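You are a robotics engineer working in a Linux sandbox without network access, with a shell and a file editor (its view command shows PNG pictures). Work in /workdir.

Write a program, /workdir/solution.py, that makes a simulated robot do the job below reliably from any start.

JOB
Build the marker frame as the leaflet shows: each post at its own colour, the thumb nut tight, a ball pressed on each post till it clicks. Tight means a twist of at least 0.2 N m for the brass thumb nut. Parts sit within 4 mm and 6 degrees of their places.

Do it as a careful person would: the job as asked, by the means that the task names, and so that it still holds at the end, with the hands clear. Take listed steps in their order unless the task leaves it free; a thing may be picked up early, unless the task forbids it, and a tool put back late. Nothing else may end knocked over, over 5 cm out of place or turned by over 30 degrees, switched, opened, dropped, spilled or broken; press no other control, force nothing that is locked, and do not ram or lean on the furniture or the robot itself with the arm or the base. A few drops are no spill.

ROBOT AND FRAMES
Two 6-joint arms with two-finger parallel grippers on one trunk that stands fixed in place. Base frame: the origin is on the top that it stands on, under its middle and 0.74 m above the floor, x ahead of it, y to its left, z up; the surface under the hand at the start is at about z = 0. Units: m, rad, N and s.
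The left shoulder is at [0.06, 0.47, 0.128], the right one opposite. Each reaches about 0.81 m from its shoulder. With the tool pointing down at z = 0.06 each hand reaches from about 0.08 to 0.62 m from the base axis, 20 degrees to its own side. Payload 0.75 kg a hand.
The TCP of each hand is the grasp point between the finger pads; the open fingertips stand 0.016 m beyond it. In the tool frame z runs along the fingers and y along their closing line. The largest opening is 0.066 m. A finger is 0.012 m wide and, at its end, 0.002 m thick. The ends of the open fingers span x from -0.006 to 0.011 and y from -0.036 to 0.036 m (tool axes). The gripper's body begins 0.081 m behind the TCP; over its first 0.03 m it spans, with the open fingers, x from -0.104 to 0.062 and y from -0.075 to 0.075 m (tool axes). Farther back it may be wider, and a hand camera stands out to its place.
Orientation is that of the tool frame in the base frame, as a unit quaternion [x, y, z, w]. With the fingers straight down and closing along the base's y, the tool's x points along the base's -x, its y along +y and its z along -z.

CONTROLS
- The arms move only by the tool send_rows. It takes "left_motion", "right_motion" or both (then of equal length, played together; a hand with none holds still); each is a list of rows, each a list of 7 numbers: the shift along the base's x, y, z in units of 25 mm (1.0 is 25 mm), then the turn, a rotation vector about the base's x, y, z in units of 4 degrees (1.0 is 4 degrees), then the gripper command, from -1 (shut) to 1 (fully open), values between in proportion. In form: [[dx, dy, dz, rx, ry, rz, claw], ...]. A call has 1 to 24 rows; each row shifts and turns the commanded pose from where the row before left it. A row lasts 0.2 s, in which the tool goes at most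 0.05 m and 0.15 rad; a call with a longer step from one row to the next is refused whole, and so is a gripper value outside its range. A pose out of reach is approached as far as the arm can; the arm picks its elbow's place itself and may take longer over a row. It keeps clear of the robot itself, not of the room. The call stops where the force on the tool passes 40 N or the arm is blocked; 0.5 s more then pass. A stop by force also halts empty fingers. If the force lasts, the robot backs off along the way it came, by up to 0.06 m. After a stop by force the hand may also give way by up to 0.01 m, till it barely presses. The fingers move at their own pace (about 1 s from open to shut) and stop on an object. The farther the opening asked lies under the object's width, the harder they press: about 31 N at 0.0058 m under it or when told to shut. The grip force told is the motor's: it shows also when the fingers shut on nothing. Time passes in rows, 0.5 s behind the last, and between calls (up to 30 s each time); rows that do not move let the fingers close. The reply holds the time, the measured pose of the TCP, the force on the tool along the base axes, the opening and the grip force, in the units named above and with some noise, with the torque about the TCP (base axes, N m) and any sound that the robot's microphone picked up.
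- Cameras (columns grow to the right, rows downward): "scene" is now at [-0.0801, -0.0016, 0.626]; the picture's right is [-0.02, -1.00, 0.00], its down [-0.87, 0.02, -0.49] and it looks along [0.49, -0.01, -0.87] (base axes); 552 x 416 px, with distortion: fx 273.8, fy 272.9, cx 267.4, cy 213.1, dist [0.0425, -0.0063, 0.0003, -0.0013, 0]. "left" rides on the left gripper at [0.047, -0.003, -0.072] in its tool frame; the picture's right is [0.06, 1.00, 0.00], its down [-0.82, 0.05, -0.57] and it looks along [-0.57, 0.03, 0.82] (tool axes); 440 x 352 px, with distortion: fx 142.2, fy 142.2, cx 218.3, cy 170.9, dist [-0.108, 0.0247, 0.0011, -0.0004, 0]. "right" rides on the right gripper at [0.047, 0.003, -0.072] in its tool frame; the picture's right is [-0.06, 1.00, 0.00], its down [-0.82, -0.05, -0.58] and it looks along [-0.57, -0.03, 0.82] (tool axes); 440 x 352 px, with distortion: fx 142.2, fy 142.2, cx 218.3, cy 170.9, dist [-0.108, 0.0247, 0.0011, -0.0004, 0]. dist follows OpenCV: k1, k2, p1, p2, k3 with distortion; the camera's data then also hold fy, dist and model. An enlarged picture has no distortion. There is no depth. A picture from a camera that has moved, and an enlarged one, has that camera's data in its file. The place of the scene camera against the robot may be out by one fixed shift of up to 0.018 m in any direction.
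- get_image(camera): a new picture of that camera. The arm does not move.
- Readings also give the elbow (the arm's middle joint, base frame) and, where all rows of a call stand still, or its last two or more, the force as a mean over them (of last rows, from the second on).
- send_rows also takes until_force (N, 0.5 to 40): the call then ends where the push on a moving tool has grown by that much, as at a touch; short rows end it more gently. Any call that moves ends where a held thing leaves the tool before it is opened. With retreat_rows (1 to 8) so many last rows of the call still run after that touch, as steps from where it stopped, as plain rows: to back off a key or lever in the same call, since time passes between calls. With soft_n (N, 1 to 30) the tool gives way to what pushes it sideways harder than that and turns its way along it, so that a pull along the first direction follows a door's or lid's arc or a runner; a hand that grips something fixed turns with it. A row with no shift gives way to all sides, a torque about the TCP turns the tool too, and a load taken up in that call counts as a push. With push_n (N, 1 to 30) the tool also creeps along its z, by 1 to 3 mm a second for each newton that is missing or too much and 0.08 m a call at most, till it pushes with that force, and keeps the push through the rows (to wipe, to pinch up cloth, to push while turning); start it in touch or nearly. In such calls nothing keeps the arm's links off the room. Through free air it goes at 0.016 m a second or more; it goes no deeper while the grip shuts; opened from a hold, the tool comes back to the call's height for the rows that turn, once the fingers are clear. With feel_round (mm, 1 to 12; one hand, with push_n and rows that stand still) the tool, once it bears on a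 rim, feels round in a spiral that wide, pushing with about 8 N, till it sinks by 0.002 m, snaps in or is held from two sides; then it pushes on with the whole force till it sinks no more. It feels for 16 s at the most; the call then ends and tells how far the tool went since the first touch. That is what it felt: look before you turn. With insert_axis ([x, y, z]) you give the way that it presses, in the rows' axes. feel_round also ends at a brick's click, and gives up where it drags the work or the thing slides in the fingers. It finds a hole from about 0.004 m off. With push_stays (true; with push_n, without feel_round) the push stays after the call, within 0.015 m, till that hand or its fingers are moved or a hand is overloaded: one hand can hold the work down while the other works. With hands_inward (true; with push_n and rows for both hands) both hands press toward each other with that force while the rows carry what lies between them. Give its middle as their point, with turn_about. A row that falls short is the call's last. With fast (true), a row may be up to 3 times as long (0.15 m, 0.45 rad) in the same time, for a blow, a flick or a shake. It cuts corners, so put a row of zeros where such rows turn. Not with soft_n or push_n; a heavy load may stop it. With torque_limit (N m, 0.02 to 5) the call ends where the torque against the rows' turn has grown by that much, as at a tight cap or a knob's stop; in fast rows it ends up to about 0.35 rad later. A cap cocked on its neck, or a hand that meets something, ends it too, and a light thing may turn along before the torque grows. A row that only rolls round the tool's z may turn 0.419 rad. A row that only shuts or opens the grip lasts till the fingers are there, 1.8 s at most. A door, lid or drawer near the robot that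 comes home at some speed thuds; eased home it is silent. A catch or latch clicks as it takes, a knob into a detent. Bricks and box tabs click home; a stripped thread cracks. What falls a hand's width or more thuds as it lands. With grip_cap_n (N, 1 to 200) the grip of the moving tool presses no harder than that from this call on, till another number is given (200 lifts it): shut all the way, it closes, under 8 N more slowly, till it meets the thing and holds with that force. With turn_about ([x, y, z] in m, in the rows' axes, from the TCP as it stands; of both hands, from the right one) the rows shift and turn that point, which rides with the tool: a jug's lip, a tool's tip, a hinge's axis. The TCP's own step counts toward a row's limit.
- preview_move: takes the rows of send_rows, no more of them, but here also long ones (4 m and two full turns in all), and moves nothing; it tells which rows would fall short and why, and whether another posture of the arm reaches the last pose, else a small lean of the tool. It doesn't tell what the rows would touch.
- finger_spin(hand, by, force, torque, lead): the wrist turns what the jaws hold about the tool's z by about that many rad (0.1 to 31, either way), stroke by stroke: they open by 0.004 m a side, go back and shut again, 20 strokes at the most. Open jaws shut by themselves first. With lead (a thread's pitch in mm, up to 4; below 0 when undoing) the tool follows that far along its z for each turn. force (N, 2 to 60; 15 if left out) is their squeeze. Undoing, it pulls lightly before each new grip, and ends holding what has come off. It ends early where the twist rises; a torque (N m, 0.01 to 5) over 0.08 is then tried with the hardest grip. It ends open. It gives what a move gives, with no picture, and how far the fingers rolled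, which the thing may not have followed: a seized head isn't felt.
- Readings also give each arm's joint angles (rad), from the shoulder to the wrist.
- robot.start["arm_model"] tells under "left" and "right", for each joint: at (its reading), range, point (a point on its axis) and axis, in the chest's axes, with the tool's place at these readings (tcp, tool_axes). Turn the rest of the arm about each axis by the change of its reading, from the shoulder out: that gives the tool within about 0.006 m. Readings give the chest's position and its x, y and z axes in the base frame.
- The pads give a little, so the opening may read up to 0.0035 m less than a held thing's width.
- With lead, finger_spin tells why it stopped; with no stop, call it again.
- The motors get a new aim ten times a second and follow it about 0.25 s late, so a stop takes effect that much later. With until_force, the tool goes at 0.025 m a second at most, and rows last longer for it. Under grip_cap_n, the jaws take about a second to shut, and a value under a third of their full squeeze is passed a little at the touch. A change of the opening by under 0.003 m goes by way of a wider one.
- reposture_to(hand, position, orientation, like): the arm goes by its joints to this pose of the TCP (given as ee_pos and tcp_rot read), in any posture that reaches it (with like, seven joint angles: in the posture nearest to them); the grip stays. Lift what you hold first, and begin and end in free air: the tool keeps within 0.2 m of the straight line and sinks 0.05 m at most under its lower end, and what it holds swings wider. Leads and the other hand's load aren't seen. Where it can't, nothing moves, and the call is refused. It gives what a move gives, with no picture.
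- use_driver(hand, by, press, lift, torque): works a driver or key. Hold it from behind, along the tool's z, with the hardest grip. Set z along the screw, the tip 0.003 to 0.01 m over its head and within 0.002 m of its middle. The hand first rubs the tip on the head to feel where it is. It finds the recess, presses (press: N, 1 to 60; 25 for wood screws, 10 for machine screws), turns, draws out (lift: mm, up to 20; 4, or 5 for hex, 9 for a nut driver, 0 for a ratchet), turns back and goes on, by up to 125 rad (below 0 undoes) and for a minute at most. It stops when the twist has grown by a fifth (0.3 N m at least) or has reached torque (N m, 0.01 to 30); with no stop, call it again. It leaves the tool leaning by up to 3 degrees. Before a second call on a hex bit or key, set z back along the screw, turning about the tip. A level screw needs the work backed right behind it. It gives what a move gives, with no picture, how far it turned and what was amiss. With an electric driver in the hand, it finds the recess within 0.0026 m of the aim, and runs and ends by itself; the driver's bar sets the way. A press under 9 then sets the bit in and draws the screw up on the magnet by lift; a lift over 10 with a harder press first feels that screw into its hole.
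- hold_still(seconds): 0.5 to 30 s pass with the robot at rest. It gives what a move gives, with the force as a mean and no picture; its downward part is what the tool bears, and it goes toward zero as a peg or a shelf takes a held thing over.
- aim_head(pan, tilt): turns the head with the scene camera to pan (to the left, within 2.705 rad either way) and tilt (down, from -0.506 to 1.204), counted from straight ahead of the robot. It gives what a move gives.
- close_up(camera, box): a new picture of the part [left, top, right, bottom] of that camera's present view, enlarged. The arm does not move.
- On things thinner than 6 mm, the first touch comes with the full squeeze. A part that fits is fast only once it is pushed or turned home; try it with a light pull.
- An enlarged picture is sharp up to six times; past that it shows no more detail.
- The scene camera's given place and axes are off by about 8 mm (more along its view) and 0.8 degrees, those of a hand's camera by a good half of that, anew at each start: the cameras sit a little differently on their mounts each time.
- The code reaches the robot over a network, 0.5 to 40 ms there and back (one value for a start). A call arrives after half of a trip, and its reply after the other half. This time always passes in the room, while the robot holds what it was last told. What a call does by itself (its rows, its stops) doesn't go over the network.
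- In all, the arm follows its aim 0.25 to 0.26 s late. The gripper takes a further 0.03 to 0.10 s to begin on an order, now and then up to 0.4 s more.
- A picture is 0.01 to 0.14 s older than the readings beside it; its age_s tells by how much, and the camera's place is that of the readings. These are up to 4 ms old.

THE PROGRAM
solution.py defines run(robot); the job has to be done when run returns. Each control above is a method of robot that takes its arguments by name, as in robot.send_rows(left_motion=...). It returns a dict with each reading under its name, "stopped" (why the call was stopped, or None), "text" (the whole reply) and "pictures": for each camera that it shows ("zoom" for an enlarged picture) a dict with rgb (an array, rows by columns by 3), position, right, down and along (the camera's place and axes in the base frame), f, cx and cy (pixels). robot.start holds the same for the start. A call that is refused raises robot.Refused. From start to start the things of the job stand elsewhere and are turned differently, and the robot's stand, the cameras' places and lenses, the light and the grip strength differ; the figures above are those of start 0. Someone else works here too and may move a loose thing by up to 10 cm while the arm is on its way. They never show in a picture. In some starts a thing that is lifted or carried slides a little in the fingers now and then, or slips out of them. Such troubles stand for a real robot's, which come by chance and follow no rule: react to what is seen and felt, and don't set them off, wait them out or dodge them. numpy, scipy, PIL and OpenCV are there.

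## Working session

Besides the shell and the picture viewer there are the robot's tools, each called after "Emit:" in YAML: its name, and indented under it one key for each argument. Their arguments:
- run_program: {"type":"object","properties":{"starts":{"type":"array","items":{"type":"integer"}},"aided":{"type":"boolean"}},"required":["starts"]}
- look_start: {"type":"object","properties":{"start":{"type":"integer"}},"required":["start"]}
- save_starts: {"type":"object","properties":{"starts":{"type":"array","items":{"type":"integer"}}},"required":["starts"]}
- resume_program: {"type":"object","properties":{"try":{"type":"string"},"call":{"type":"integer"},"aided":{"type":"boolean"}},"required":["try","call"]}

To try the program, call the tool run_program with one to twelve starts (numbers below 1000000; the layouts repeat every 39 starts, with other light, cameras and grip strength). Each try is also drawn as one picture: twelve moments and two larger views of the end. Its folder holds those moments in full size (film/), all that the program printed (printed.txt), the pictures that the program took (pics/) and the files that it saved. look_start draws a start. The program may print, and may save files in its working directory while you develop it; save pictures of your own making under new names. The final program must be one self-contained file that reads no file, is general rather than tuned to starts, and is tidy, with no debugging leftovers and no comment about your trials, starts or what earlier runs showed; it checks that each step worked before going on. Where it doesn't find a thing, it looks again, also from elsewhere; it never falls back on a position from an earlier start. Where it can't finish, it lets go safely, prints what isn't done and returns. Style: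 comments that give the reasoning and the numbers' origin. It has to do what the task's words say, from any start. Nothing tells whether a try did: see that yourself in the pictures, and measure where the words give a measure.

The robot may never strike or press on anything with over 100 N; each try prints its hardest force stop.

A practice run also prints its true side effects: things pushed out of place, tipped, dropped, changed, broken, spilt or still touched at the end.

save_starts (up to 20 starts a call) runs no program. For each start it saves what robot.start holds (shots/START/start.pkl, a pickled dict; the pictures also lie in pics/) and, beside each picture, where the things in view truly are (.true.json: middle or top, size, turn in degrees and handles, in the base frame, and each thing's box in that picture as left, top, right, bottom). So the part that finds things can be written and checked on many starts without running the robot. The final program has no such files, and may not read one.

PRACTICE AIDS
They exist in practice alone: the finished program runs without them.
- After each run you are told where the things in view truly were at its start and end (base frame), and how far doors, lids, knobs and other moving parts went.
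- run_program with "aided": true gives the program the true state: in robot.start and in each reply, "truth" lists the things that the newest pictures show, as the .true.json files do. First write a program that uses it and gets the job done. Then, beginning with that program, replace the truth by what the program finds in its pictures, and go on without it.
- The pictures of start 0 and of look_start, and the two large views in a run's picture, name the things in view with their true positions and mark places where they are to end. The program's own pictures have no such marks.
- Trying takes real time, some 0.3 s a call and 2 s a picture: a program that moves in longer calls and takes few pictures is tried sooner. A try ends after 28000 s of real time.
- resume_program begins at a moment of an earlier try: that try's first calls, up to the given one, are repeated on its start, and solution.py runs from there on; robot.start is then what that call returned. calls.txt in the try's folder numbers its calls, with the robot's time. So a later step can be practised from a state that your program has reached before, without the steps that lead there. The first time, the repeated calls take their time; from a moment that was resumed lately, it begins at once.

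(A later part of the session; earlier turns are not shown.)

```bash
cd /workdir && cat src/a_geometry.py src/d_arm.py
```

```text
import collections
import contextlib
import copy
import functools
import itertools

import cv2
import numpy as np
from scipy.optimize import least_squares
from scipy.spatial.transform import Rotation

MM = 0.001
DEG = np.pi / 180
EX, EY, EZ = np.eye(3)
CUBE = np.array(list(itertools.product((-1, 1), repeat=3)))


# ---------------------------------------------------------------- rigid poses

def rot(vector):
    return cv2.Rodrigues(np.asarray(vector, float))[0]


def rotvec(matrix):
    return Rotation.from_matrix(matrix[:3, :3]).as_rotvec()


def pose(place=(0, 0, 0), turn=None):
    out = np.eye(4)
    out[:3, 3] = place
    if turn is not None:
        out[:3, :3] = turn
    return out


def inv(frame):
    return pose(-frame[:3, 3] @ frame[:3, :3], frame[:3, :3].T)


def apply(frame, points):
    return np.asarray(points) @ frame[:3, :3].T + frame[:3, 3]


def norm(vectors):
    return np.sqrt(np.sum(np.square(vectors), axis=-1))


def unit(vectors):
    return vectors / np.maximum(norm(vectors), 1e-12)[..., None]


def shifted(frame, by):
    return pose(frame[:3, 3] + by, frame[:3, :3])


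def nudged(frame, step):
    """The frame shifted by step[:3] and turned about its own origin by step[3:]."""
    return pose(frame[:3, 3] + step[:3], rot(step[3:]) @ frame[:3, :3])


def gap(frame, goal):
    """The step with which nudged() takes frame to goal."""
    return np.r_[goal[:3, 3] - frame[:3, 3], rotvec(goal[:3, :3] @ frame[:3, :3].T)]


def turned(frame, vector, about):
    turn = rot(vector)
    return pose(about - turn @ about, turn) @ frame


def swing(start, end):
    """The rotation vector of the shortest turn from one direction to another."""
    axis = np.cross(start, end)
    if norm(axis) < 1e-9:
        return np.zeros(3) if start @ end > 0 else np.pi * unit(np.cross(start, [0.6, 0.8, 0]))
    return unit(axis) * np.arctan2(norm(axis), start @ end)


def standing(place, axis=EZ):
    return pose(place, rot(swing(EZ, axis)))


def tilt(frame):
    return np.arccos(np.clip(frame[2, 2], -1, 1))


def flat(frame):
    """The frame laid on the table."""
    return pose(frame[:3, 3] * [1, 1, 0], rot(swing(frame[:3, 2], EZ)) @ frame[:3, :3])


def heading(angle):
    return np.array([np.cos(angle), np.sin(angle), 0.0])


def pointing_down(place, yaw, lean=0.0):
    """A tool pose with the fingers down; a positive lean lowers the camera's side."""
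    return pose(place, rot(EZ * yaw) @ np.diag([-1.0, 1.0, -1.0]) @ rot(-EY * lean))


# --------------------------------------------------------------------- solids
# Things are modelled as a few solids each. A solid has corners that span it, and
# tells where rays hit it (what hides what, and how high it is) and its edges as
# seen from an eye: points, tangents and the direction that leads off it.

def circle(centre, radius, step, across=(EX, EY)):
    count = int(np.clip(2 * np.pi * radius / step, 8, 90))
    angle = np.arange(count)[:, None] * 2 * np.pi / count
    out = np.cos(angle) * across[0] + np.sin(angle) * across[1]
    along = np.cos(angle) * across[1] - np.sin(angle) * across[0]
    return np.hstack([centre + radius * out, along, out])


def line(start, end, out, step):
    count = int(np.clip(norm(end - start) / step, 1, 30))
    share = (np.arange(count)[:, None] + 0.5) / count
    rest = np.tile(np.r_[unit(end - start), out], (count, 1))
    return np.hstack([start + share * (end - start), rest])


class Cylinder:
    """Upright in its thing's frame, sizes in mm. `traced` names the edges to fit."""

    def __init__(self, colour, radius, low, high, at=(0, 0), traced="outline", bore=0.0):
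        self.colour, self.traced = colour, traced
        self.radius, self.bore, self.half = radius * MM, bore * MM, (high - low) / 2 * MM
        self.centre = np.array([*at, (low + high) / 2]) * MM
        rim = circle(self.centre, self.radius, 0.39 * self.radius)[:, :3]
        self.corners = np.vstack([rim + self.half * EZ, rim - self.half * EZ])

    def hit(self, eye, rays):
        eye = eye - self.centre
        a = np.maximum(rays[:, 0] ** 2 + rays[:, 1] ** 2, 1e-12)
        b = rays[:, :2] @ eye[:2]
        square = b * b - a * (eye[:2] @ eye[:2] - self.radius ** 2)
        root = np.sqrt(np.maximum(square, 0))
        caps = (np.array([[-self.half], [self.half]]) - eye[2]) / (rays[:, 2] + 1e-12)
        near = np.maximum((-b - root) / a, caps.min(0))
        far = np.minimum((-b + root) / a, caps.max(0))
        return np.where((square > 0) & (near <= far) & (far > 0), near, np.inf)

    def edges(self, eye, step):
        eye = eye - self.centre
        for sign in (1, -1):
            middle = self.centre + sign * self.half * EZ
            facing = sign * eye[2] > self.half
            if facing and self.bore:
                yield "hole", circle(middle, self.bore, step)
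            rim = circle(middle, self.radius, step)
            # A rim is outline where just one of the cap and the wall faces the eye.
            wall = rim[:, 6:8] @ eye[:2] > self.radius
            shown = {"outline": wall != facing, "wall": wall, "cap": np.full(len(rim), facing)}
            yield self.colour, rim[shown[self.traced]]
        away = norm(eye[:2])
        if self.traced != "cap" and away > self.radius * 1.05:
            for sign in (1, -1):
                out = heading(np.arctan2(eye[1], eye[0]) + sign * np.arccos(self.radius / away))
                middle, half = self.centre + out * self.radius, self.half * EZ
                yield self.colour, line(middle - half, middle + half, out, step * norm(eye) / away)


class Sphere:
    def __init__(self, colour, radius):
        self.colour, self.traced = colour, "outline"
        self.radius, self.centre = radius * MM, np.zeros(3)
        self.corners = self.radius * unit(np.array(list(itertools.product(range(-2, 3), repeat=3))))

    def hit(self, eye, rays):
        b = rays @ eye
        square = b * b - (eye @ eye - self.radius ** 2)
        return np.where((square > 0) & (b < 0), -b - np.sqrt(np.abs(square)), np.inf)

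    def edges(self, eye, step):
        share = min((self.radius / norm(eye)) ** 2, 0.99)
        first = unit(np.cross(eye, [0.6, 0.8, 0.01]))
        across = first, np.cross(unit(eye), first)
        yield self.colour, circle(eye * share, self.radius * np.sqrt(1 - share), step, across)


class Prism:
    """The convex solid between two polygons with matching corners, in mm."""

    def __init__(self, colour, base, cap, traced="outline"):
        self.colour, self.traced = colour, traced
        self.corners = np.array([*base, *cap], float) * MM
        self.centre = self.corners.mean(0)
        n = len(base)
        faces = [list(range(n, 2 * n)), list(range(n))]
        faces += [[i, (i + 1) % n, n + (i + 1) % n, n + i] for i in range(n)]
        middles = np.array([self.corners[face].mean(0) for face in faces])
        normals = np.array([np.linalg.svd(self.corners[face] - middle)[2][2]
                            for face, middle in zip(faces, middles)])
        self.normals = normals * np.sign(np.sum(normals * (middles - self.centre), 1))[:, None]
        self.offsets = np.sum(self.normals * middles, 1)
        self.seams = [(i, j, *sorted(set(faces[i]) & set(faces[j])))
                      for i, j in itertools.combinations(range(n + 2), 2)
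                      if len(set(faces[i]) & set(faces[j])) == 2]

    def hit(self, eye, rays):
        slope = rays @ self.normals.T + 1e-12
        reach = (self.offsets - self.normals @ eye) / slope
        near = np.where(slope < 0, reach, -np.inf).max(1)
        far = np.where(slope > 0, reach, np.inf).min(1)
        return np.where((near <= far) & (far > 0), near, np.inf)

    def edges(self, eye, step):
        facing = self.normals @ eye > self.offsets
        for i, j, a, b in self.seams:
            if (i == 0 and facing[0]) if self.traced == "cap" else facing[i] != facing[j]:
                seen, other = (i, j) if facing[i] else (j, i)
                out = unit(np.cross(self.corners[b] - self.corners[a], self.normals[seen]))
                out *= np.sign(out @ self.normals[other])
                yield self.colour, line(self.corners[a], self.corners[b], out, step)


def slab(colour, outline, low, high, traced="outline"):
    return Prism(colour, [(*p, low) for p in outline], [(*p, high) for p in outline], traced)


def box(colour, x, y, z, traced="outline"):
    return slab(colour, [(x[0], y[0]), (x[1], y[0]), (x[1], y[1]), (x[0], y[1])], *z, traced)


def carried(frame, edge):
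    """An edge's points and its two directions, taken out of a frame."""
    return (edge.reshape(-1, 3, 3) @ frame[:3, :3].T).reshape(-1, 9) + np.r_[frame[:3, 3], [0] * 6]


class Placed:
    """A solid with a pose of its own in its thing's frame, as a part has on the plate."""

    def __init__(self, solid, frame):
        self.solid, self.frame, self.back = solid, frame, inv(frame)
        self.colour, self.traced = solid.colour, solid.traced
        self.centre, self.corners = apply(frame, solid.centre), apply(frame, solid.corners)

    def hit(self, eye, rays):
        return self.solid.hit(apply(self.back, eye), rays @ self.frame[:3, :3])

    def edges(self, eye, step):
        for colour, edge in self.solid.edges(apply(self.back, eye), step):
            yield colour, carried(self.frame, edge)


class Thing:
    def __init__(self, kind, solids, frame):
        self.kind, self.solids, self.frame = kind, solids, frame

    @property
    def place(self):
        return self.frame[:3, 3]

    @property
    def axis(self):
        return self.frame[:3, 2]

    def at(self, frame):
        return Thing(self.kind, self.solids, frame)

    def toward(self, frame):
        """The part at another pose. All but the bar are round, and keep their spin."""
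        if self.kind != "bar":
            frame = pose(frame[:3, 3], rot(swing(self.axis, frame[:3, 2])) @ self.frame[:3, :3])
        return self.at(frame)

    @property
    def corners(self):
        return apply(self.frame, np.vstack([solid.corners for solid in self.solids]))

    @property
    def top(self):
        return self.corners[:, 2].max()

    @property
    def footing(self):
        """The spot under its main solid, at the height of its underside."""
        return np.r_[apply(self.frame, self.solids[0].centre)[:2], self.corners[:, 2].min()]

    def resting(self, spot):
        return self.at(shifted(self.frame, spot - self.footing))

    def bounds(self, margin=0):
        """The corners of its bounding box, grown by `margin` mm."""
        corners = np.vstack([solid.corners for solid in self.solids])
        corners = np.where(CUBE < 0, corners.min(0), corners.max(0))
        return apply(self.frame, corners + CUBE * margin * MM)

    def hit(self, eye, rays):
        eye, rays = apply(inv(self.frame), eye), rays @ self.frame[:3, :3]
        return np.min([solid.hit(eye, rays) for solid in self.solids], axis=0)


# ------------------------------------------------------------------- the arms

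WIDE = 66 * MM
ROW_UNITS = np.array([25 * MM] * 3 + [4 * DEG] * 3)
CRANK = np.arctan2(0.06, 0.3)  # the elbow lies 0.06 m ahead of the 0.3 m upper arm's line
# Friction gives each joint a dead band. These are its half widths, measured by
# stepping to and fro, in rad; the shoulder's is per metre of reach.
DEAD_BAND = np.array([1.6, 23, 3.8, 1.4, 1.7, 1.6]) * 1e-3


class Setback(Exception):
    """A step did not go as planned, and the table has to be looked at anew."""


class Unclear(Setback):
    """It is not known how a part sits in the fingers."""


def close_up(robot, camera, view, points, gains):
    """An enlarged picture that frames the points, as the camera's plain view has them."""
    pixels = np.clip(view.project(points), 0, view.size)
    low, high = pixels.min(0), pixels.max(0)
    size = view.size * np.clip(np.max((high - low) / view.size), 1 / 6, 1)
    corner = np.clip((low + high - size) / 2, 0, view.size - size)
    box = [int(round(edge)) for edge in (*corner, *(corner + size))]
    return View(robot.close_up(camera=camera, box=box)["pictures"]["zoom"], gains)


class Arm:
    """One arm. Poses are true ones: the read joints plus their calibrated offsets."""

    def __init__(self, robot, side):
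        self.robot, self.side = robot, side
        model, chest = robot.start["arm_model"][side], np.array(robot.start["chest position"])
        chain = np.array([*model["point"][1::2], model["tcp"]]) + chest
        self.shoulder = chain[0]
        self.upper, self.fore, self.hand = norm(np.diff(chain, axis=0))
        self.limits = np.delete(model["range"], 2, axis=0).T + [[0.02], [-0.02]]  # lows, highs
        tool = pose(chain[-1], Rotation.from_matrix(np.transpose(model["tool_axes"])).as_matrix())
        self.joints = self.aim = self.inverse(tool)  # as read, and as ordered
        self.offsets = np.zeros(6)
        self.camera = View(robot.start["pictures"][side])
        self.mount = self.told_mount = inv(tool) @ self.camera.frame
        self.gains = 1.0
        self.jaws = self.width = min(robot.start[side + "_gripper_width"], WIDE)  # ordered, and read
        self.held = None  # a thing in the tool's frame
        self.heard, self.upthrust = "", 0.0

    def forward(self, joints):
        waist = rot(EZ * joints[0])
        upper = waist @ rot(EY * (joints[1] + CRANK))
        fore = waist @ rot(EY * (joints[1] + joints[2]))
        turn = fore @ rot(EZ * joints[3]) @ rot(EY * joints[4]) @ rot(EZ * joints[5])
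        links = self.upper * upper + self.fore * fore + self.hand * turn
        return pose(self.shoulder + links[:, 2], turn)

    def inverse(self, tool, least_bend=0.2):
        """Joint angles with the elbow up; out of reach, the arm comes out nearly straight."""
        wrist = tool[:3, 3] - self.hand * tool[:3, 2] - self.shoulder
        bend = np.arccos(np.clip((wrist @ wrist - self.upper ** 2 - self.fore ** 2)
                                 / (2 * self.upper * self.fore), -1, np.cos(least_bend)))
        upper = np.arctan2(norm(wrist[:2]), wrist[2]) - np.arctan2(
            self.fore * np.sin(bend), self.upper + self.fore * np.cos(bend))
        waist = np.arctan2(wrist[1], wrist[0])
        rest = (rot(EZ * waist) @ rot(EY * (upper + bend))).T @ tool[:3, :3]
        return np.array([waist, upper - CRANK, bend + CRANK, np.arctan2(rest[1, 2], rest[0, 2]),
                         tilt(rest), np.arctan2(rest[2, 1], -rest[2, 0])])

    @property
    def tool(self):
        return self.forward(self.joints + self.offsets)

    @property
    def load(self):
        return self.held.at(self.tool @ self.held.frame)

    def band(self, joints):
        reach = norm((self.forward(joints)[:3, 3] - self.shoulder)[:2])
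        return DEAD_BAND * [1, min(reach, 0.55), 1, 1, 1, 1]

    def read(self, reply):
        """Takes in a reply's readings. Returns why its call ended early, if it did."""
        turn = Rotation.from_quat(reply[self.side + "_tcp_rot"]).as_matrix()
        self.joints = self.inverse(pose(reply[self.side + "_ee_pos"], turn), least_bend=0)
        stopped = next((reply[key] for key in reply if "out of reach" in key), reply["stopped"])
        if stopped:
            self.aim = self.joints
        self.width = reply[self.side + "_gripper_width"]
        self.upthrust = reply[self.side + "_ft_force"][2]
        self.heard += "".join(row for row in reply["text"].splitlines() if row.startswith("heard"))
        if self.held and self.width < 0.5 * GRIPS[self.held.kind].width * MM:
            kind, self.held = self.held.kind, None
            raise Setback(f"the fingers have lost the {kind}")
        return stopped

    def rebase(self, share=1.0, scatter=0.0):
        """Puts a miss that friction does not explain down to sag, so the next move makes it up."""
        lead, band = self.aim - self.joints, self.band(self.joints) + scatter
        self.aim = self.aim - share * (lead - np.clip(lead, -band, band))

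    def send(self, steps, **options):
        """Sends steps of the tool, a row each. Returns why they were stopped, if they were."""
        rows = [[*map(float, step / ROW_UNITS), float(2 * self.jaws / WIDE - 1)] for step in steps]
        for first in range(0, len(rows), 24):
            motion = {self.side + "_motion": rows[first:first + 24]}
            try:
                reply = self.robot.send_rows(**motion, **options)
            except self.robot.Refused as why:
                self.aim = self.joints
                raise Setback(f"a move of the {self.side} arm was refused: {why}") from why
            if stopped := self.read(reply):
                return stopped
        return None

    def follow(self, path):
        """Plays joint angles, a row each, leading every joint by its dead band."""
        last, lead, tools = self.joints, np.zeros(6), [self.forward(self.aim)]
        for joints in path - self.offsets:
            lead = np.clip(lead + (joints - last) / 1e-3, -1, 1)
            last, self.aim = joints, np.clip(joints + lead * self.band(joints), *self.limits)
            tools.append(self.forward(self.aim))
        stopped = self.send([gap(a, b) for a, b in zip(tools, tools[1:])])
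        if stopped:
            raise Setback(f"the {self.side} arm was stopped: {stopped}")

    def line(self, start, goal, pace):
        """Joint angles along a straight line, `pace` mm or 5 degrees apart."""
        step = gap(start, goal)
        count = int(max(norm(step[:3]) / (pace * MM), norm(step[3:]) / (5 * DEG))) + 1
        return np.array([self.inverse(nudged(start, step * (i + 1) / count)) for i in range(count)])

    def glide(self, goal, pace=12):
        self.follow(self.line(self.tool, goal, pace))

    def lift(self, height):
        self.glide(shifted(self.tool, EZ * height), pace=6)

    def home_in(self, goal, within, pace=8):
        """Goes straight to a pose in free air, and corrects till it is `within` so many mm.

        Every move lands about 0.5 mm off at random, so only part of a miss is made up.
        Friction alone reads as up to 7 N; at twice that the hand bears on something.
        """
        for _ in range(6):
            self.glide(goal, pace)
            if self.upthrust > 14:
                break
            self.rebase(0.6)
            if norm(gap(self.tool, goal)[:3] * [1, 1, 0.5]) < within * MM:
                break

    def press(self, force, rows=8, **options):
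        self.send([np.zeros(6)] * rows, push_n=force, insert_axis=[0, 0, -1], **options)
        self.rebase()

    def roll(self, to, pace=0.4, **options):
        """Turns the last joint alone to an angle, `pace` rad a row at most."""
        angle = to - self.joints[5]
        count = int(abs(angle) / pace) + 1
        step = np.r_[0, 0, 0, self.forward(self.aim)[:3, 2] * angle / count]
        self.aim = self.aim + np.r_[np.zeros(5), angle]
        return self.send([step] * count, **options)

    def grip(self, opening):
        self.jaws = min(opening, WIDE)
        self.send([np.zeros(6)])

    def look(self, *sights):
        """A picture for each set of points, enlarged to frame them."""
        self.read(self.robot.hold_still(seconds=0.5))  # the joints creep just after a move
        self.rebase(scatter=2e-3)
        self.camera.frame = self.tool @ self.mount
        views = [close_up(self.robot, self.side, self.camera, points, self.gains) for points in sights]
        for view in views:
            view.frame, view.riders = self.camera.frame, [fingers(self.width).at(inv(self.mount))]
        return views
```

```bash
cd /workdir && cat src/e_planning.py
```

```text
# ------------------------------------------------------------------- planning

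def cloud(x, y, z, step):
    """Points that fill a box given in mm."""
    ticks = [np.linspace(a, b, int(np.ceil(abs(b - a) / step)) + 1) for a, b in (x, y, z)]
    return np.array(list(itertools.product(*ticks))) * MM


def filled(thing, margin):
    """Points that fill a thing's bounding box, grown by `margin` mm."""
    corners = thing.at(pose()).bounds(margin) / MM
    return apply(thing.frame, cloud(*zip(corners[0], corners[-1]), 15))


@functools.cache
def hand_cloud(opening):
    """Points on the hand in the tool's frame. The body's spans are those of its data sheet."""
    half, points = opening / 2 / MM, []
    for z in np.arange(16, -81, -6):
        front, back, thick = (np.interp(z, (-50, -16, 16), sizes)
                              for sizes in ((26, 14.5, 8.3), (-26, -13.4, -1.7), (22, 16.5, 2)))
        points += [cloud((back, front), (side * half, side * (half + thick)), (z, z), 9)
                   for side in (1, -1)]
    return np.vstack([*points,
                      cloud((32, 62), (-15, 15), (-68, -81), 10),  # camera
                      cloud((-35, 35), (-75, 75), (-81, -111), 12),  # rail
                      cloud((-104, 62), (-30, 30), (-81, -111), 12),  # bracket
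                      cloud((-45, 45), (-45, 45), (-111, -240), 30)])  # motor and wrist


SIGHT_LINE = np.linspace((47, 0, -72), (12, 0, -4), 20) * MM  # from a hand's camera to its fingertips


class Relief:
    """The height of whatever stands on the table, as a map of 2 mm cells.

    The hand always comes and goes vertically, so a pose that clears the map
    can also be approached and left.
    """
    CELL, CORNER, SHAPE = 2 * MM, np.array([-0.2, -0.9]), (450, 900)

    def __init__(self, things, clutter):
        heights = clutter.copy()
        for thing in things:
            cells = np.array(self.cells(thing.bounds(2)))
            window = tuple(slice(low, high + 1) for low, high in zip(cells.min(1), cells.max(1)))
            ground = self.ground(window)
            eye = np.array([*thing.place[:2], 100.0])  # so far up that the rays are vertical
            tops = eye[2] - thing.hit(eye, unit(ground.reshape(-1, 3) - eye))
            heights[window] = np.maximum(heights[window], tops.reshape(ground.shape[:2]))
        self.bare, self.tight, self.roomy = heights, grown(heights, 1), grown(heights, 6)

    @classmethod
    def ground(cls, window=np.s_[:450, :900]):
        flat = np.moveaxis(np.mgrid[window], 0, -1) * cls.CELL + cls.CORNER
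        return np.dstack([flat, np.zeros(flat.shape[:2])])

    @classmethod
    def cells(cls, points):
        cells = np.rint((points[..., :2] - cls.CORNER) / cls.CELL).astype(int)
        return tuple(np.moveaxis(np.clip(cells, 0, np.array(cls.SHAPE) - 1), -1, 0))

    def clearance(self, points):
        """The least height of the points over the map, and over all within 12 mm of them."""
        cells = self.cells(points)
        return (points[:, 2] - self.tight[cells]).min(), (points[:, 2] - self.roomy[cells]).min()

    def crowding(self, tool, hand):
        """A cost for things near the hand's points or in its camera's way; infinite if they touch."""
        points, sight = apply(tool, hand), apply(tool, SIGHT_LINE)
        cells = self.cells(points)
        if np.any(points[:, 2] < self.tight[cells]):
            return np.inf
        return (0.3 * np.sqrt(np.sum(points[:, 2] < self.roomy[cells] + 10 * MM))
                + 2 * np.any(sight[:, 2] < self.tight[self.cells(sight)]))


def grown(image, cells):
    return cv2.dilate(image, cv2.getStructuringElement(cv2.MORPH_ELLIPSE, (2 * cells + 1,) * 2))


def strain(arm, tool):
    """A cost for a pose near the arm's limits or its singular postures; infinite beyond them.

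    With the elbow at 0.55 rad, 9 mm of reach are left for corrections.
    """
    joints = arm.inverse(tool)
    low, high = arm.limits + arm.offsets
    room = np.minimum(joints - np.maximum(low + 0.1, [-2.2, -1.2, 0.55, -1.9, 0.35, -3]),
                      np.minimum(high - 0.1, [2.2, 1.2, 2.8, 1.9, 3, 3]) - joints)
    if room.min() < 0:
        return np.inf
    return np.sum(ramp(room, 0.4, 0) ** 2) * 2 + 0.5 * joints[3] ** 2 + 0.03 * joints[5] ** 2


def sweep(arm, start, end):
    """Joint angles between two postures, at most 30 mm and 0.1 rad of the tool apart."""
    tools = [arm.forward(joints) for joints in np.linspace(start, end, 9)]
    steps = np.array([gap(a, b) for a, b in zip(tools, tools[1:])])
    count = int(8 * max(norm(steps[:, :3]).max() / (30 * MM), norm(steps[:, 3:]).max() / 0.1)) + 1
    return np.linspace(start, end, count + 1)[1:]


def raised(arm, tool, height):
    """The pose lifted to a height, and drawn toward the shoulder as far as elbow and wrist need."""
    tool = shifted(tool, EZ * max(height - tool[2, 3], 0))
    inward = unit((arm.shoulder - tool[:3, 3] + arm.hand * tool[:3, 2]) * [1, 1, 0])
    for _ in range(60):
        joints = arm.inverse(tool)
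        if joints[2] > 0.45 and joints[4] - arm.offsets[4] < arm.limits[1, 4] - 0.03:
            break
        tool = shifted(tool, 2 * MM * inward)
    return tool


def tucked(arm, waist):
    """The posture with the hand 0.25 m out and 0.25 m up, above everything on the table."""
    return arm.inverse(pointing_down(arm.shoulder * [1, 1, 0] + 0.25 * (heading(waist) + EZ), waist))


def travel(arm, goal, relief):
    """Up, across and down to a pose, no higher than it takes to pass 20 mm over everything."""
    points = hand_cloud(max(arm.jaws, arm.width))
    if arm.held:
        points = np.vstack([points, filled(arm.held, 5)])
    start = arm.tool
    for height in np.arange(max(start[2, 3], goal[2, 3]), 0.26, 15 * MM).tolist() + [None]:
        first, last = (raised(arm, end, height or 0.22) for end in (start, goal))
        stops = [arm.inverse(first), arm.inverse(last)]
        # A wide swing at full reach would pass over what stands beside the job.
        if height is None or stops[0][0] * stops[1][0] < 0:
            stops[1:1] = [tucked(arm, stop[0]) for stop in stops]
        across = np.vstack([sweep(arm, a, b) for a, b in zip(stops, stops[1:])])
        fine = np.vstack([np.linspace(a, b, 4) for a, b in zip([stops[0], *across], across)])
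        if min(relief.clearance(apply(arm.forward(joints), points))[1] for joints in fine) > 20 * MM:
            break
    arm.follow(np.vstack([arm.line(start, first, 20), across, arm.line(last, goal, 20)]))
    arm.rebase()
    if norm(gap(arm.tool, goal)[:3]) > 4 * MM:
        arm.home_in(goal, 3)


def park(arm, relief):
    """Clears the job and the head's view: an empty hand swings out to its own side as well."""
    goal = arm.forward(tucked(arm, arm.joints[0] if arm.held else np.sign(arm.shoulder[1]) * 1.1))
    if norm(gap(arm.tool, goal)[:3]) > 30 * MM:
        travel(arm, goal, relief)


Move = collections.namedtuple("Move", "cost arm thing held rest", defaults=[None] * 4)
NO_MOVE = Move(np.inf)
YAWS = np.arange(-180, 180, 15) * DEG
LEANS = np.array([-45, -38, -25, -12, 0, 12, 22, 32, 42, 50]) * DEG
JAW_ROOM = 14 * MM  # by so much the jaws are wider than a thing while they come and go
PAD = np.array([2.5, 0, 10.5]) * MM  # the spot between the pads that a thing is pinched at
REGRASP = 5  # the cost of setting a thing down and taking it up again


def cheapest(ways, default=None):
    return min(ways, key=lambda way: way[0], default=default)


def grasps(arm, thing, relief, failed):
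    """The cheapest Move for each distinct way of holding a thing.

    Tool poses near `failed` ones cost more, so that a retry differs.
    """
    grip, corners, found = GRIPS[thing.kind], thing.corners, {}
    hand = hand_cloud(grip.width * MM + JAW_ROOM)
    for (rank, spot), yaw, lean in itertools.product(enumerate(grip.spots), YAWS, LEANS):
        turn = pointing_down(thing.place, yaw, lean)[:3, :3]
        if thing.kind == "bar":
            closing = thing.frame[:3, 1] * np.sign(turn[:, 1] @ thing.frame[:3, 1])
        else:
            closing = unit(turn[:, 1] - (turn[:, 1] @ thing.axis) * thing.axis)
        if closing @ turn[:, 1] < np.cos(14 * DEG):
            continue
        turn = rot(swing(turn[:, 1], closing)) @ turn
        pad = PAD * EZ if thing.kind == "nut" and not lean else PAD  # on the wrist's axis
        tool = pose(apply(thing.frame, np.multiply(spot, MM)) - turn @ pad, turn)
        cost = strain(arm, tool) + strain(arm, shifted(tool, 30 * MM * EZ))
        # The bar's raised end could come right before the camera.
        if cost < np.inf and norm(corners - apply(tool, SIGHT_LINE[0])).min() > 30 * MM:
            # A thin or low thing is pinched a little above its spot, to spare the table.
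            rise = np.clip(1.5 * MM - relief.clearance(apply(tool, hand))[0], 0, 4 * MM)
            tool = shifted(tool, rise * EZ)
            cost += relief.crowding(tool, hand) + 2 * rank + 0.5 * rise / MM + lean ** 2
            for miss in (gap(tool, other) for other in failed):
                cost += (norm(miss[:3]) < 20 * MM) * (1 + 2 * (norm(miss[3:]) < 40 * DEG))
            held = thing.at(inv(tool) @ thing.frame)
            way = rank, lean, held.frame[0, 0 if thing.kind == "bar" else 2] > -0.01
            found[way] = cheapest([found.get(way, NO_MOVE), Move(cost, arm, thing, held)])
    return sorted((move for move in found.values() if move.arm), key=lambda move: move.cost)


def centred(held):
    """A thing in the tool's frame, as the shut jaws leave it: midway and square between them."""
    spot = apply(held.frame, np.multiply(GRIPS[held.kind].spots[0], MM))
    if held.kind == "bar":
        turn = swing(held.frame[:3, 1], EY * np.sign(held.frame[1, 1]))
    else:
        turn = swing(held.axis, unit(held.axis * [1, 0, 1])) * (held.kind != "ball")
    return held.at(shifted(turned(held.frame, turn, spot), -EY * spot[1]))


def placement(arm, held, goal, relief, on_table=False):
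    """The cheapest (cost, pose) for a held thing, among the spins that its goal allows."""
    hand, best = hand_cloud(GRIPS[held.kind].width * MM + JAW_ROOM), (np.inf, goal)
    for spin in YAWS if on_table or held.kind != "bar" else [0]:
        frame = turned(goal, spin * EZ, apply(goal, held.solids[0].centre))
        tool = frame @ inv(held.frame)
        cost = strain(arm, tool) + strain(arm, shifted(tool, 30 * MM * EZ))
        if cost < best[0] and not (on_table and relief.roomy[relief.cells(filled(held.at(frame), 0))].any()):
            best = cheapest([best, (cost + relief.crowding(tool, hand), frame)])
    return best


def awkwardness(held):
    """A cost for seating a part that is held so; infinite where it cannot be done."""
    lean = np.arctan2(-held.axis[0], -held.axis[2])
    # The nut has to turn about the wrist's axis, and the camera has to see a ball's stem.
    if held.kind == "nut" and abs(lean) > 5 * DEG or held.kind == "ball" and lean < 0:
        return np.inf
    return 4 * (lean - GRIPS[held.kind].lean * DEG) ** 2


def tipped(thing, angle, spot):
    """The thing tipped on to a tilt in degrees, the way that it leans, and resting on a spot."""
    axis = np.cos(angle * DEG) * EZ + np.sin(angle * DEG) * heading(np.arctan2(*thing.axis[1::-1]))
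    return thing.at(turned(thing.frame, swing(thing.axis, axis), spot)).resting(spot)


# From so many degrees off a tilt, a squat part rocks into it, which spares the hand a steep lean.
ROCKING = {("nut", 0): 22, ("nut", 90): 6, ("level", 0): 22, ("level", 90): 15}


def setting_down(move, angle, spot, relief):
    """The Move continued to where the thing rests on the table, at a tilt in degrees."""
    thing = move.held.at(pointing_down(spot, 0) @ move.held.frame)
    lean = tilt(thing.frame) / DEG - angle
    angle += np.sign(lean) * np.clip(abs(lean) - 28, 0, ROCKING.get((thing.kind, angle), 0))
    goal = tipped(thing, angle, spot).frame
    cost, rest = placement(move.arm, move.held, goal, relief, on_table=True)
    return move._replace(cost=move.cost + cost, rest=rest)


def settled(thing):
    """A thing that is let go on the table, as it comes to rest."""
    angle = min(RESTS[thing.kind], key=lambda angle: abs(angle * DEG - tilt(thing.frame)))
    return tipped(thing, angle, thing.footing * [1, 1, 0])


def steady_tilts(kind):
    """The tilts at which a part can be left on the table; a post would topple if stood up."""
    return RESTS[kind][kind in POST_LENGTHS:3]


class Planner:
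    """Finds the first Move on a part's way to its seat.

    Where no arm can take it there at once, it is set down on the way: within
    the other arm's reach, or turned by the quarter turn that a wrist can lean.
    """

    def __init__(self, arms, relief, failed):
        self.arms, self.relief, self.failed = arms, relief, failed

    def spots(self):
        """Well spaced free places on the table, roomy ones that both arms reach first."""
        ground, spots = Relief.ground(), []
        room = cv2.distanceTransform(np.uint8(self.relief.bare <= 0), cv2.DIST_L2, 5) * Relief.CELL
        far = np.max([norm((ground - arm.shoulder)[..., :2]) for arm in self.arms], axis=0)
        rank = np.where((room > 28 * MM) & (ground[..., 0] > 0.06), far - 4 * np.minimum(room, 0.05), np.inf)
        while len(spots) < 14 and rank.min() < np.inf:
            spots.append(ground[np.unravel_index(rank.argmin(), rank.shape)])
            rank[norm(ground - spots[-1]) < 0.07] = np.inf
        return spots

    def route(self, thing, seat, stops, bound=np.inf, first=True):
        """The cheapest way with at most so many stops, if it costs under `bound`."""
        moves = [move for arm in self.arms for move in grasps(arm, thing, self.relief, self.failed)]
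        best = Move(bound)
        for move in moves:
            if (cost := move.cost + awkwardness(move.held)) < best.cost:
                cost += placement(move.arm, move.held, seat, self.relief)[0]
                best = cheapest([best, move._replace(cost=cost)])
        if not stops:
            return best
        # A stop leaves the thing more upright; only the first may just get it out of a tight place.
        now, tilts = tilt(thing.frame) / DEG, steady_tilts(thing.kind)
        for angle in [tilts[0], *(angle for angle in tilts[1:] if angle < now + (15 if first else -15))]:
            ways = (cheapest((setting_down(move, angle, spot, self.relief) for move in moves
                              if move.cost + REGRASP < best.cost), NO_MOVE) for spot in self.spots)
            for way in itertools.islice((way for way in ways if way.cost < np.inf), 10 if stops == 1 else 4):
                if (cost := way.cost + REGRASP) + 1 < best.cost:
                    onward = self.route(settled(thing.at(way.rest)), seat, stops - 1, best.cost - cost - 1, False)
                    if onward.arm:
                        best = way._replace(cost=cost + onward.cost)
        return best
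```

```bash
cd /workdir && cat src/h_job.py
```

```text
# -------------------------------------------------------------------- the job

HOVER = 20 * MM  # the height from which a hand takes its first close look
STROKE = 2.7  # the wrist rolls between this angle either way, 0.4 rad short of its limits
# Twists in N m: that the nut is down (it runs at 0.03), the most that it is given, and the one
# that it has to bear afterwards. The pads skid at about 0.01 for each newton of grip.
SNUG, FIRM, TIGHT = 0.12, 0.35, 0.22
# Where each attempt at a seat aims, in mm along the tool's x and y. A part enters from about
# 1.5 mm off, and the camera judges x worst, since it looks partly along it.
AIMS = [(0, 0), (0, 0), (1.5, 0), (-1.5, 0), (0, 1.2), (0, -1.2)]
TRIES = 8  # for each step


class Job:
    def __init__(self, robot):
        self.arms = [Arm(robot, side) for side in ("left", "right")]
        self.head, self.pan = Head(robot), robot.start["head pan, tilt"][0]
        self.table = Table(robot_body([arm.shoulder for arm in self.arms]))
        self.steps = leaflet()
        self.bar, self.nut = (step for step in self.steps if step.kind in ("bar", "nut"))
        self.troubles = Setback, robot.Refused
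        self.calibrated = self.tight = False
        self.shots = {arm: [finger_shot(arm)] for arm in self.arms}
        self.failed = []  # tool poses of grasps that went wrong

    # Getting one's bearings.

    def park(self):
        relief = self.table.relief()
        for arm in self.arms:
            if not arm.held and arm.jaws < arm.width - 2 * MM:  # shut on what it did not mean to take
                self.release(arm)
            park(arm, relief)

    def face_plate(self, pans):
        """Turns the head till it sees the plate, and returns the plate's pose in its camera."""
        for pan in pans:
            self.head.aim(pan)
            view = self.head.look()
            site = Survey(view).by_marks(self.table.site(), [], 30, doubts(4, 12, 2, 2))
            if site:
                self.head.gains = self.head.gains * white_balance(view, site)
                return inv(view.frame) @ site.frame
        raise Setback("the plate is not to be seen")

    def calibrate(self):
        """Brings both arms and all three cameras into one frame, with the plate as the gauge."""
        seen = self.face_plate([self.pan, self.pan + 0.6, self.pan - 0.6])
        table, camera = self.table, self.head.camera
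        table.plate = guess = flat(camera.frame @ seen)
        camera.frame = table.plate @ inv(seen)
        table.loose = []
        table.update(self.head.look())
        relief, sightings, mounts = table.relief(), [], {}
        for arm in self.arms:
            arm.offsets, arm.mount = np.zeros(6), arm.told_mount
            mounts[arm] = arm.mount
            for tool in viewpoints(arm, table.plate[:3, 3] + 30 * MM * EZ):
                travel(arm, tool, relief)
                if sighting := self.sight_plate(arm):
                    sightings.append(sighting)
                    table.plate, _ = calibrate(sightings, mounts, guess)
                self.shots[arm].append(finger_shot(arm))
            park(arm, relief)
            mounts[arm] = find_mount(arm, self.shots[arm] + [finger_shot(arm)])
        table.plate, misses = calibrate(sightings, mounts, guess) if sightings else (guess, [])
        agreed = [sighting[0] for sighting, miss in zip(sightings, misses) if miss < 3 * MM]
        camera.frame, table.loose = table.plate @ inv(seen), []
        unmoved = Fit([self.head.look()], table.site(), doubts(0.3, 0.3, 0.1, 0.1)).support > 0.5
        if not unmoved or min(map(agreed.count, self.arms)) < 3:
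            raise Setback("the cameras disagree on where the plate is")
        self.calibrated = True

    def sight_plate(self, arm):
        """A sighting for calibrate(); the arm may yet be off by several degrees."""
        site = self.table.site()
        views = arm.look(site.bounds(20))
        guesses = [site.at(nudged(site.frame, doubts(0, depth, 0, spin)))
                   for depth in (0, -20, 20) for spin in (0, -4, 4)]
        fit = locate(views, guesses, 56, 4, doubts(4, 12, 3, 3))
        fit = Fit(views, fit.thing, doubts(4, 8, 3, 3))
        if fit.support < 0.55:
            return None
        arm.gains = arm.gains * white_balance(views[0], fit.thing) ** 0.5
        return arm, arm.joints, inv(views[0].frame) @ fit.thing.frame

    def survey(self):
        """Looks the table over. A part that has left its seat has to be put there again."""
        table, view = self.table, self.head.look()
        table.update(view)
        for step in list(table.built):
            spare = (sum(thing.kind == step.kind for thing in table.loose)
                     - sum(other.kind == step.kind for other in self.remaining()))
            if spare > 0:
                fit = Fit([view], table.seated(step), doubts(1, 1, 1, 1), [table.site(but=step)])
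                if fit.support < 0.2 and -np.inf < fit.merit < -10 and step is not self.nut:
                    table.take_back(step)

    def search(self, kind):
        """Looks from above with the hands' cameras, for what the head cannot see."""
        table, relief = self.table, self.table.relief()
        for arm in self.arms:
            for reach, turn in itertools.product((0.28, 0.42), (0.2, -0.35, -0.8, -1.1)):
                waist = turn * np.sign(arm.shoulder[1])
                spot = arm.shoulder * [1, 1, 0] + reach * heading(waist)
                tool = pointing_down(spot + 0.24 * EZ, waist, -30 * DEG)  # the camera looks down
                if strain(arm, tool) + relief.crowding(tool, hand_cloud(WIDE)) < np.inf:
                    arm.jaws = WIDE
                    travel(arm, tool, relief)
                    table.discover(Survey(*arm.look(spot + CUBE * [0.15, 0.15, 0])))
                    if any(thing.kind == kind for thing in table.loose):
                        return park(arm, relief)
            park(arm, relief)
        raise Setback(f"no {kind} is to be found")

    # Handling a part.

    def plan(self, step):
        table = self.table
        if not any(thing.kind == step.kind for thing in table.loose):
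            self.search(step.kind)
        planners = {thing: Planner(self.arms, table.relief(but=thing), self.failed)
                    for thing in table.loose if thing.kind == step.kind}
        best = NO_MOVE
        for stops in range(4):
            if best.cost > (REGRASP + 4) * stops:
                for thing, planner in planners.items():
                    best = cheapest([best, planner.route(thing, table.seated(step).frame, stops, best.cost)])
        if not best.arm:
            raise Setback(f"no {step.kind} lies so that a hand can bring it to its place")
        return best

    def take(self, move):
        """Goes down on a part in two steps, looking before each, and lifts it."""
        arm, thing, table = move.arm, move.thing, self.table
        width, others = GRIPS[thing.kind].width * MM, table.things(but=thing)

        def grasp(seen, height=0.0):
            return shifted(thing.toward(seen.frame).frame @ inv(move.held.frame), EZ * height)

        arm.jaws = width + JAW_ROOM
        depth = thing.top - apply(grasp(thing), hand_cloud(arm.jaws))[:, 2].min()
        self.failed.append(grasp(thing))  # till it has proved good
        travel(arm, grasp(thing, depth + HOVER), table.relief())

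        table.loose.remove(thing)
        racked = thing.kind in POST_LENGTHS and tilt(thing.frame) < 45 * DEG
        guesses = [thing]
        if not racked and thing.kind != "bar":
            guesses += [other.resting(thing.footing) for other in rests(thing.kind)]
        far = arm.look(thing.bounds(18))
        fit = locate(far, guesses, 14, 2, doubts(2, 3, 3, 3), others, favour=UPRIGHT)
        if fit.support < 0.55:
            raise Setback(f"the {thing.kind} is not where it was seen")
        table.loose.append(fit.thing)
        if norm(swing(thing.axis, fit.thing.axis)) > 12 * DEG:
            self.failed.pop()
            raise Setback(f"the {thing.kind} lies otherwise than it seemed from afar")

        arm.home_in(grasp(fit.thing, max(depth - 30 * MM, 8 * MM)), 1.5)
        near = arm.look(fit.thing.bounds(12))
        seen = locate(near + far, [fit.thing], 6, 1, doubts(2, 2, 2, 2), others, axes=[EZ]).thing
        if Fit(near, seen, doubts(0.5, 0.5, 0.5, 0.5), others).support < 0.45:
            raise Setback(f"the {thing.kind} has moved")
        arm.home_in(grasp(seen), 1)
        held = seen.at(inv(arm.tool) @ seen.frame)
        arm.grip(0)
        table.loose.pop()
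        if abs(arm.width + 1.5 * MM - width) > 3.5 * MM:  # the pads give by up to 3.5 mm
            raise Setback(f"the fingers shut to {arm.width / MM:.0f} mm, which is no {thing.kind}")
        arm.held = centred(held)
        arm.lift(28 * MM)
        self.check_hold(arm, arm.look(arm.load.bounds(10)), 0)
        self.failed.pop()

    def check_hold(self, arm, views, caution):
        """Sees whether the part has slid between the pads, or swung about them.

        Edges behind it can pass for its own, so a change counts only if it
        fits better by the share `caution`.
        """
        tool, load, others = arm.tool, arm.load, [self.table.site()]
        guesses = [load.at(turned(load.frame, tool[:3, 1] * angle * DEG, apply(tool, PAD)))
                   for angle in sorted(range(-40, 41, 5), key=abs)]
        same = Fit(views, load, doubts(0.1, 0.1, 0.2, 0.2), others)
        fit = locate(views, guesses, 7.5, 1.5, doubts(1, 1, 3, 2), others,
                     axes=tool[:3, ::2].T, favour=0.05)
        if fit.support > 0.45 and fit.merit > same.merit + caution * same.count:
            arm.held = load.at(inv(tool) @ fit.thing.frame)
        elif same.support < 0.35:
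            raise Unclear(f"the {load.kind} is not to be made out in the fingers")

    def release(self, arm, least=0.0):
        arm.held = None
        arm.grip(max(arm.width, least) + JAW_ROOM)
        arm.lift(25 * MM)

    def set_down(self, arm, rest):
        """Leaves the held part on the table, turned as `rest` has it."""
        def tool():
            return arm.load.toward(rest).frame @ inv(arm.held.frame)
        travel(arm, shifted(rest, EZ * HOVER) @ inv(arm.held.frame), self.table.relief())
        with contextlib.suppress(Unclear):
            self.check_hold(arm, arm.look(arm.load.bounds(10)), 0.1)
        sunk = min(apply(tool(), hand_cloud(arm.width))[:, 2].min() - MM, 0)
        arm.home_in(shifted(tool(), EZ * (0.5 * MM - sunk)), 1.2, pace=4)
        self.table.loose.append(settled(arm.load))
        self.release(arm)

    def put_aside(self, arm):
        """Sets down a part that is held badly, to take it up anew."""
        relief = self.table.relief()
        spots = Planner([arm], relief, []).spots
        angles = (*steady_tilts(arm.held.kind), np.pi / DEG - tilt(arm.held.frame) / DEG)
        for angle in angles:
            move = cheapest((setting_down(Move(0, arm, None, arm.held), angle, spot, relief)
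                             for spot in spots), NO_MOVE)
            if move.cost < np.inf:
                return self.set_down(arm, move.rest)
        raise Setback(f"there is no room to set the {arm.held.kind} down")

    # Building.

    def sight_seat(self, arm, step, caution=0.25):
        """Measures the plate, and the held part, from where the hand is now."""
        table, site = self.table, self.table.site(but=step)
        mouth = table.seated(step, step.depth).place
        thing = arm.load if arm.held else table.seated(step)
        views = arm.look(site.bounds(), np.vstack([mouth + CUBE * 22 * MM, thing.bounds(8)]))
        if arm.held:
            self.check_hold(arm, views[1:], caution)
            thing = arm.load
        fit = locate(views, [site], 8, 2, doubts(2, 2, 1, 1), [thing])
        if fit.support < 0.45:
            raise Setback("the plate is not where it was seen")
        table.plate = fit.thing.frame
        if self.bar in table.built and step is not self.bar:
            self.measure_skew(views, [thing])
            table.plate = Fit(views, table.site(but=step), doubts(1, 1, 0.5, 0.5), [thing]).thing.frame
        return views

    def measure_skew(self, views, others):
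        table = self.table
        fit = Fit(views, table.seated(self.bar), doubts(0.4, 0.4, 0.2, 2),
                  [table.site(but=self.bar), *others])
        if fit.support > 0.4:
            table.skew = rotvec(inv(table.plate) @ fit.thing.frame)[2]

    def seat(self, arm, step):
        """Puts the held part in its place and lets go of it."""
        table, relief = self.table, self.table.relief()
        _, goal = placement(arm, arm.held, table.seated(step).frame, relief)
        goal = goal @ inv(arm.held.frame)
        # The first look is from above all that is built, in case the plate has been moved.
        height = max(step.depth, table.site().top - step.seat[2]) + HOVER
        travel(arm, raised(arm, goal, goal[2, 3] + height), relief)
        arm.heard = ""
        try:
            if not any(self.insert(arm, step, attempt) for attempt in range(len(AIMS))):
                raise Setback(f"the {step.kind} does not go in")
        except Setback:
            if arm.held and self.proud(arm, step) > step.depth - 2 * MM:
                raise
            # Lost over its seat, or partly in it and not to be torn out: see how it sits.
        if step.kind == "ball" and "snap" not in arm.heard:
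            table.loose.append(table.seated(step))
            self.release(arm)
            raise Setback("the ball has not clicked")
        table.built.append(step)
        self.release(arm)
        if step.kind != "ball":
            self.confirm(arm, step)

    def proud(self, arm, step):
        return (arm.load.place - self.table.seated(step).place)[2]

    def over_seat(self, arm, step, height):
        """The tool's pose with the held part at a height over its seat."""
        load = arm.load
        if step is self.nut:  # it is the wrist that has to be upright; the stud rights the nut
            load = load.toward(standing(load.place, -arm.tool[:3, 2]))
        return load.toward(self.table.seated(step, height).frame).frame @ inv(load.frame) @ arm.tool

    def insert(self, arm, step, attempt):
        """One attempt at lining the held part up and driving it home; if in vain, backs out."""
        if step is self.nut:
            arm.roll(-STROKE)
        self.sight_seat(arm, step, 0.05 if attempt else 0.2)
        arm.home_in(self.over_seat(arm, step, step.depth + 6 * MM), 1.5)
        self.sight_seat(arm, step)
        aside = arm.tool[:3, :2] @ AIMS[attempt] * [MM, MM, 0]
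        arm.home_in(shifted(self.over_seat(arm, step, step.depth + 2 * MM), aside), 0.8)
        arm.glide(shifted(self.over_seat(arm, step, step.depth - 3 * MM), aside), pace=2)
        if self.start_thread(arm, step) if step is self.nut else self.press_home(arm, step):
            return True
        arm.glide(self.over_seat(arm, step, step.depth + 12 * MM), pace=5)
        return False

    def press_home(self, arm, step):
        """Posts, bar and level slide in under 8 N, and a ball mostly clicks by then."""
        arm.press(8, rows=10)
        if step.kind in ("level", "bar"):  # feeling round would swing the others in the fingers
            if self.proud(arm, step) > 2 * MM:
                arm.press(9, feel_round=3)
        elif 2 * MM < self.proud(arm, step) < step.depth - 3 * MM:
            arm.press(10, rows=10)
        for force in (14, 20):
            if step.kind == "ball" and "snap" not in arm.heard and self.proud(arm, step) < 4 * MM:
                arm.press(force)
        sunk = self.proud(arm, step) < 2 * MM
        arm.press(1, rows=10)  # lets the arm's springs relax, or it would drop on opening
        return "snap" in arm.heard if step.kind == "ball" else sunk

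    def start_thread(self, arm, step):
        arm.glide(self.over_seat(arm, step, (THREAD - 2) * MM), pace=2)
        arm.roll(STROKE, torque_limit=SNUG)
        return self.proud(arm, step) < (THREAD + 2) * MM

    def confirm(self, arm, step):
        """Checks that a part is in its seat, or the nut on its thread; returns how proud it is."""
        table, slack = self.table, 2 + THREAD * (step is self.nut)
        views = self.sight_seat(arm, step)
        if step is self.bar:
            self.measure_skew(views, [])
        seated = table.seated(step)
        fit = locate(views[1:], [seated], step.depth / MM, 1, doubts(1, 1.5, 1.5, 1),
                     [table.site(but=step)], axes=[EZ])
        off = fit.thing.place - seated.place
        if (fit.support < 0.4 or norm(off[:2]) > 3 * MM or off[2] > slack * MM
                or tilt(fit.thing.frame) > 6 * DEG
                or step is self.bar and abs(table.skew) > 2 * DEG):  # 3.3 mm at its far socket
            table.take_back(step)
            table.loose.append(fit.thing)
            raise Setback(f"the {step.kind} does not sit right")
        return off[2]

    def tighten(self):
        """Runs the nut down stroke by stroke with the wrist, then twists it home."""
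        arm = min(self.arms, key=lambda arm: strain(arm, self.pinch(arm, 0, 0)))
        arm.jaws = GRIPS["nut"].width * MM + JAW_ROOM
        travel(arm, self.pinch(arm, 0, 35 * MM), self.table.relief())
        for _ in range(12):  # the thread is 6 turns long, and a stroke 0.86 of one
            if self.stroke(arm, -STROKE, STROKE, SNUG) and (
                    self.stroke(arm, 0, 0.79, FIRM) or self.stroke(arm, 0, 0.7, TIGHT, pace=0.04)):
                break
        else:
            raise Setback("the nut does not come tight")
        if self.confirm(arm, self.nut) > 2 * MM:
            raise Setback("the nut binds before it is down")
        self.tight = True

    def pinch(self, arm, roll, proud):
        """The tool's pose around the nut, with the last joint at an angle."""
        nut = self.table.seated(self.nut, proud).frame
        joints = arm.inverse(nut @ pointing_down(EZ * (10 * MM + PAD), 0))
        return arm.forward(np.r_[joints[:5], roll + arm.offsets[5]])

    def stroke(self, arm, start, end, torque, pace=0.4):
        """Turns the nut between two angles of the wrist; tells whether it bore that torque.

        The wrist winds back above the nut, since a fingertip would drag the bar round.
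        """
        arm.roll(start)
        proud = np.clip(self.confirm(arm, self.nut), 0, THREAD * MM)
        # A long stroke needs the nut on the wrist's axis, a hard one in the middle of the pads.
        arm.home_in(self.pinch(arm, start, proud) @ pose(-EX * PAD * (torque > SNUG)), 1)
        arm.grip(0)
        if arm.width < 20 * MM:
            raise Setback("the fingers miss the nut")
        arm.lift(-MM)  # the arm creeps on the way that it last went
        stopped = arm.roll(end, pace, torque_limit=torque)
        self.release(arm, GRIPS["nut"].width * MM)
        return "torque" in str(stopped)

    # The course of the job.

    def remaining(self):
        return [step for step in self.steps if step not in self.table.built]

    def undone(self):
        return [step.name for step in self.remaining()] + ["tightening the nut"] * (not self.tight)

    def advance(self, setbacks):
        """Does the next thing that there is to do, after so many setbacks at it."""
        table = self.table
        for thing in table.loose[:]:  # a nut on the thread cannot be picked up again
            if thing.kind == "nut" and norm(thing.place - table.seated(self.nut, 3 * MM).place) < 5 * MM:
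                table.loose.remove(thing)
                table.built.append(self.nut)
        if table.built[-1:] == [self.nut] and not self.tight and setbacks < TRIES / 2:
            return self.tighten()
        step = self.remaining()[0]
        arm = next((arm for arm in self.arms if arm.held), None)
        if arm and (setbacks % 2 == 0 or arm.held.kind != step.kind):
            return self.put_aside(arm)
        if not arm:
            if setbacks % 3 == 2:  # the head may be mistaken, so the hands look for themselves
                table.loose = [thing for thing in table.loose if thing.kind != step.kind]
            move = self.plan(step)
            self.take(move)
            if move.rest is not None:
                return self.set_down(move.arm, move.rest)
            arm = move.arm
        cost, _ = placement(arm, arm.held, table.seated(step).frame, table.relief())
        if cost + awkwardness(arm.held) == np.inf:
            return self.put_aside(arm)
        return self.seat(arm, step)

    def build(self):
        setbacks = collections.Counter()
        for _ in range(120):  # a smooth run takes about 20 rounds
            stage = self.calibrated, len(self.table.built), self.tight
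            try:
                self.park()
                if not self.calibrated:
                    self.calibrate()
                self.survey()
                if not self.remaining():
                    return
                self.advance(setbacks[stage])
            except self.troubles as why:
                print(f"Setback: {why}")
                setbacks[stage] += 1
                if setbacks[stage] >= TRIES:
                    return

    def wind_up(self):
        """Sets down what a hand still holds, clears the hands and reports."""
        for _ in range(3):
            try:
                for arm in self.arms:
                    if arm.held:
                        self.put_aside(arm)
                self.park()
                break
            except self.troubles as why:
                print(f"Setback: {why}")
        print("Not done: " + "; ".join(self.undone()) if self.undone() else "The marker frame is built.")
```

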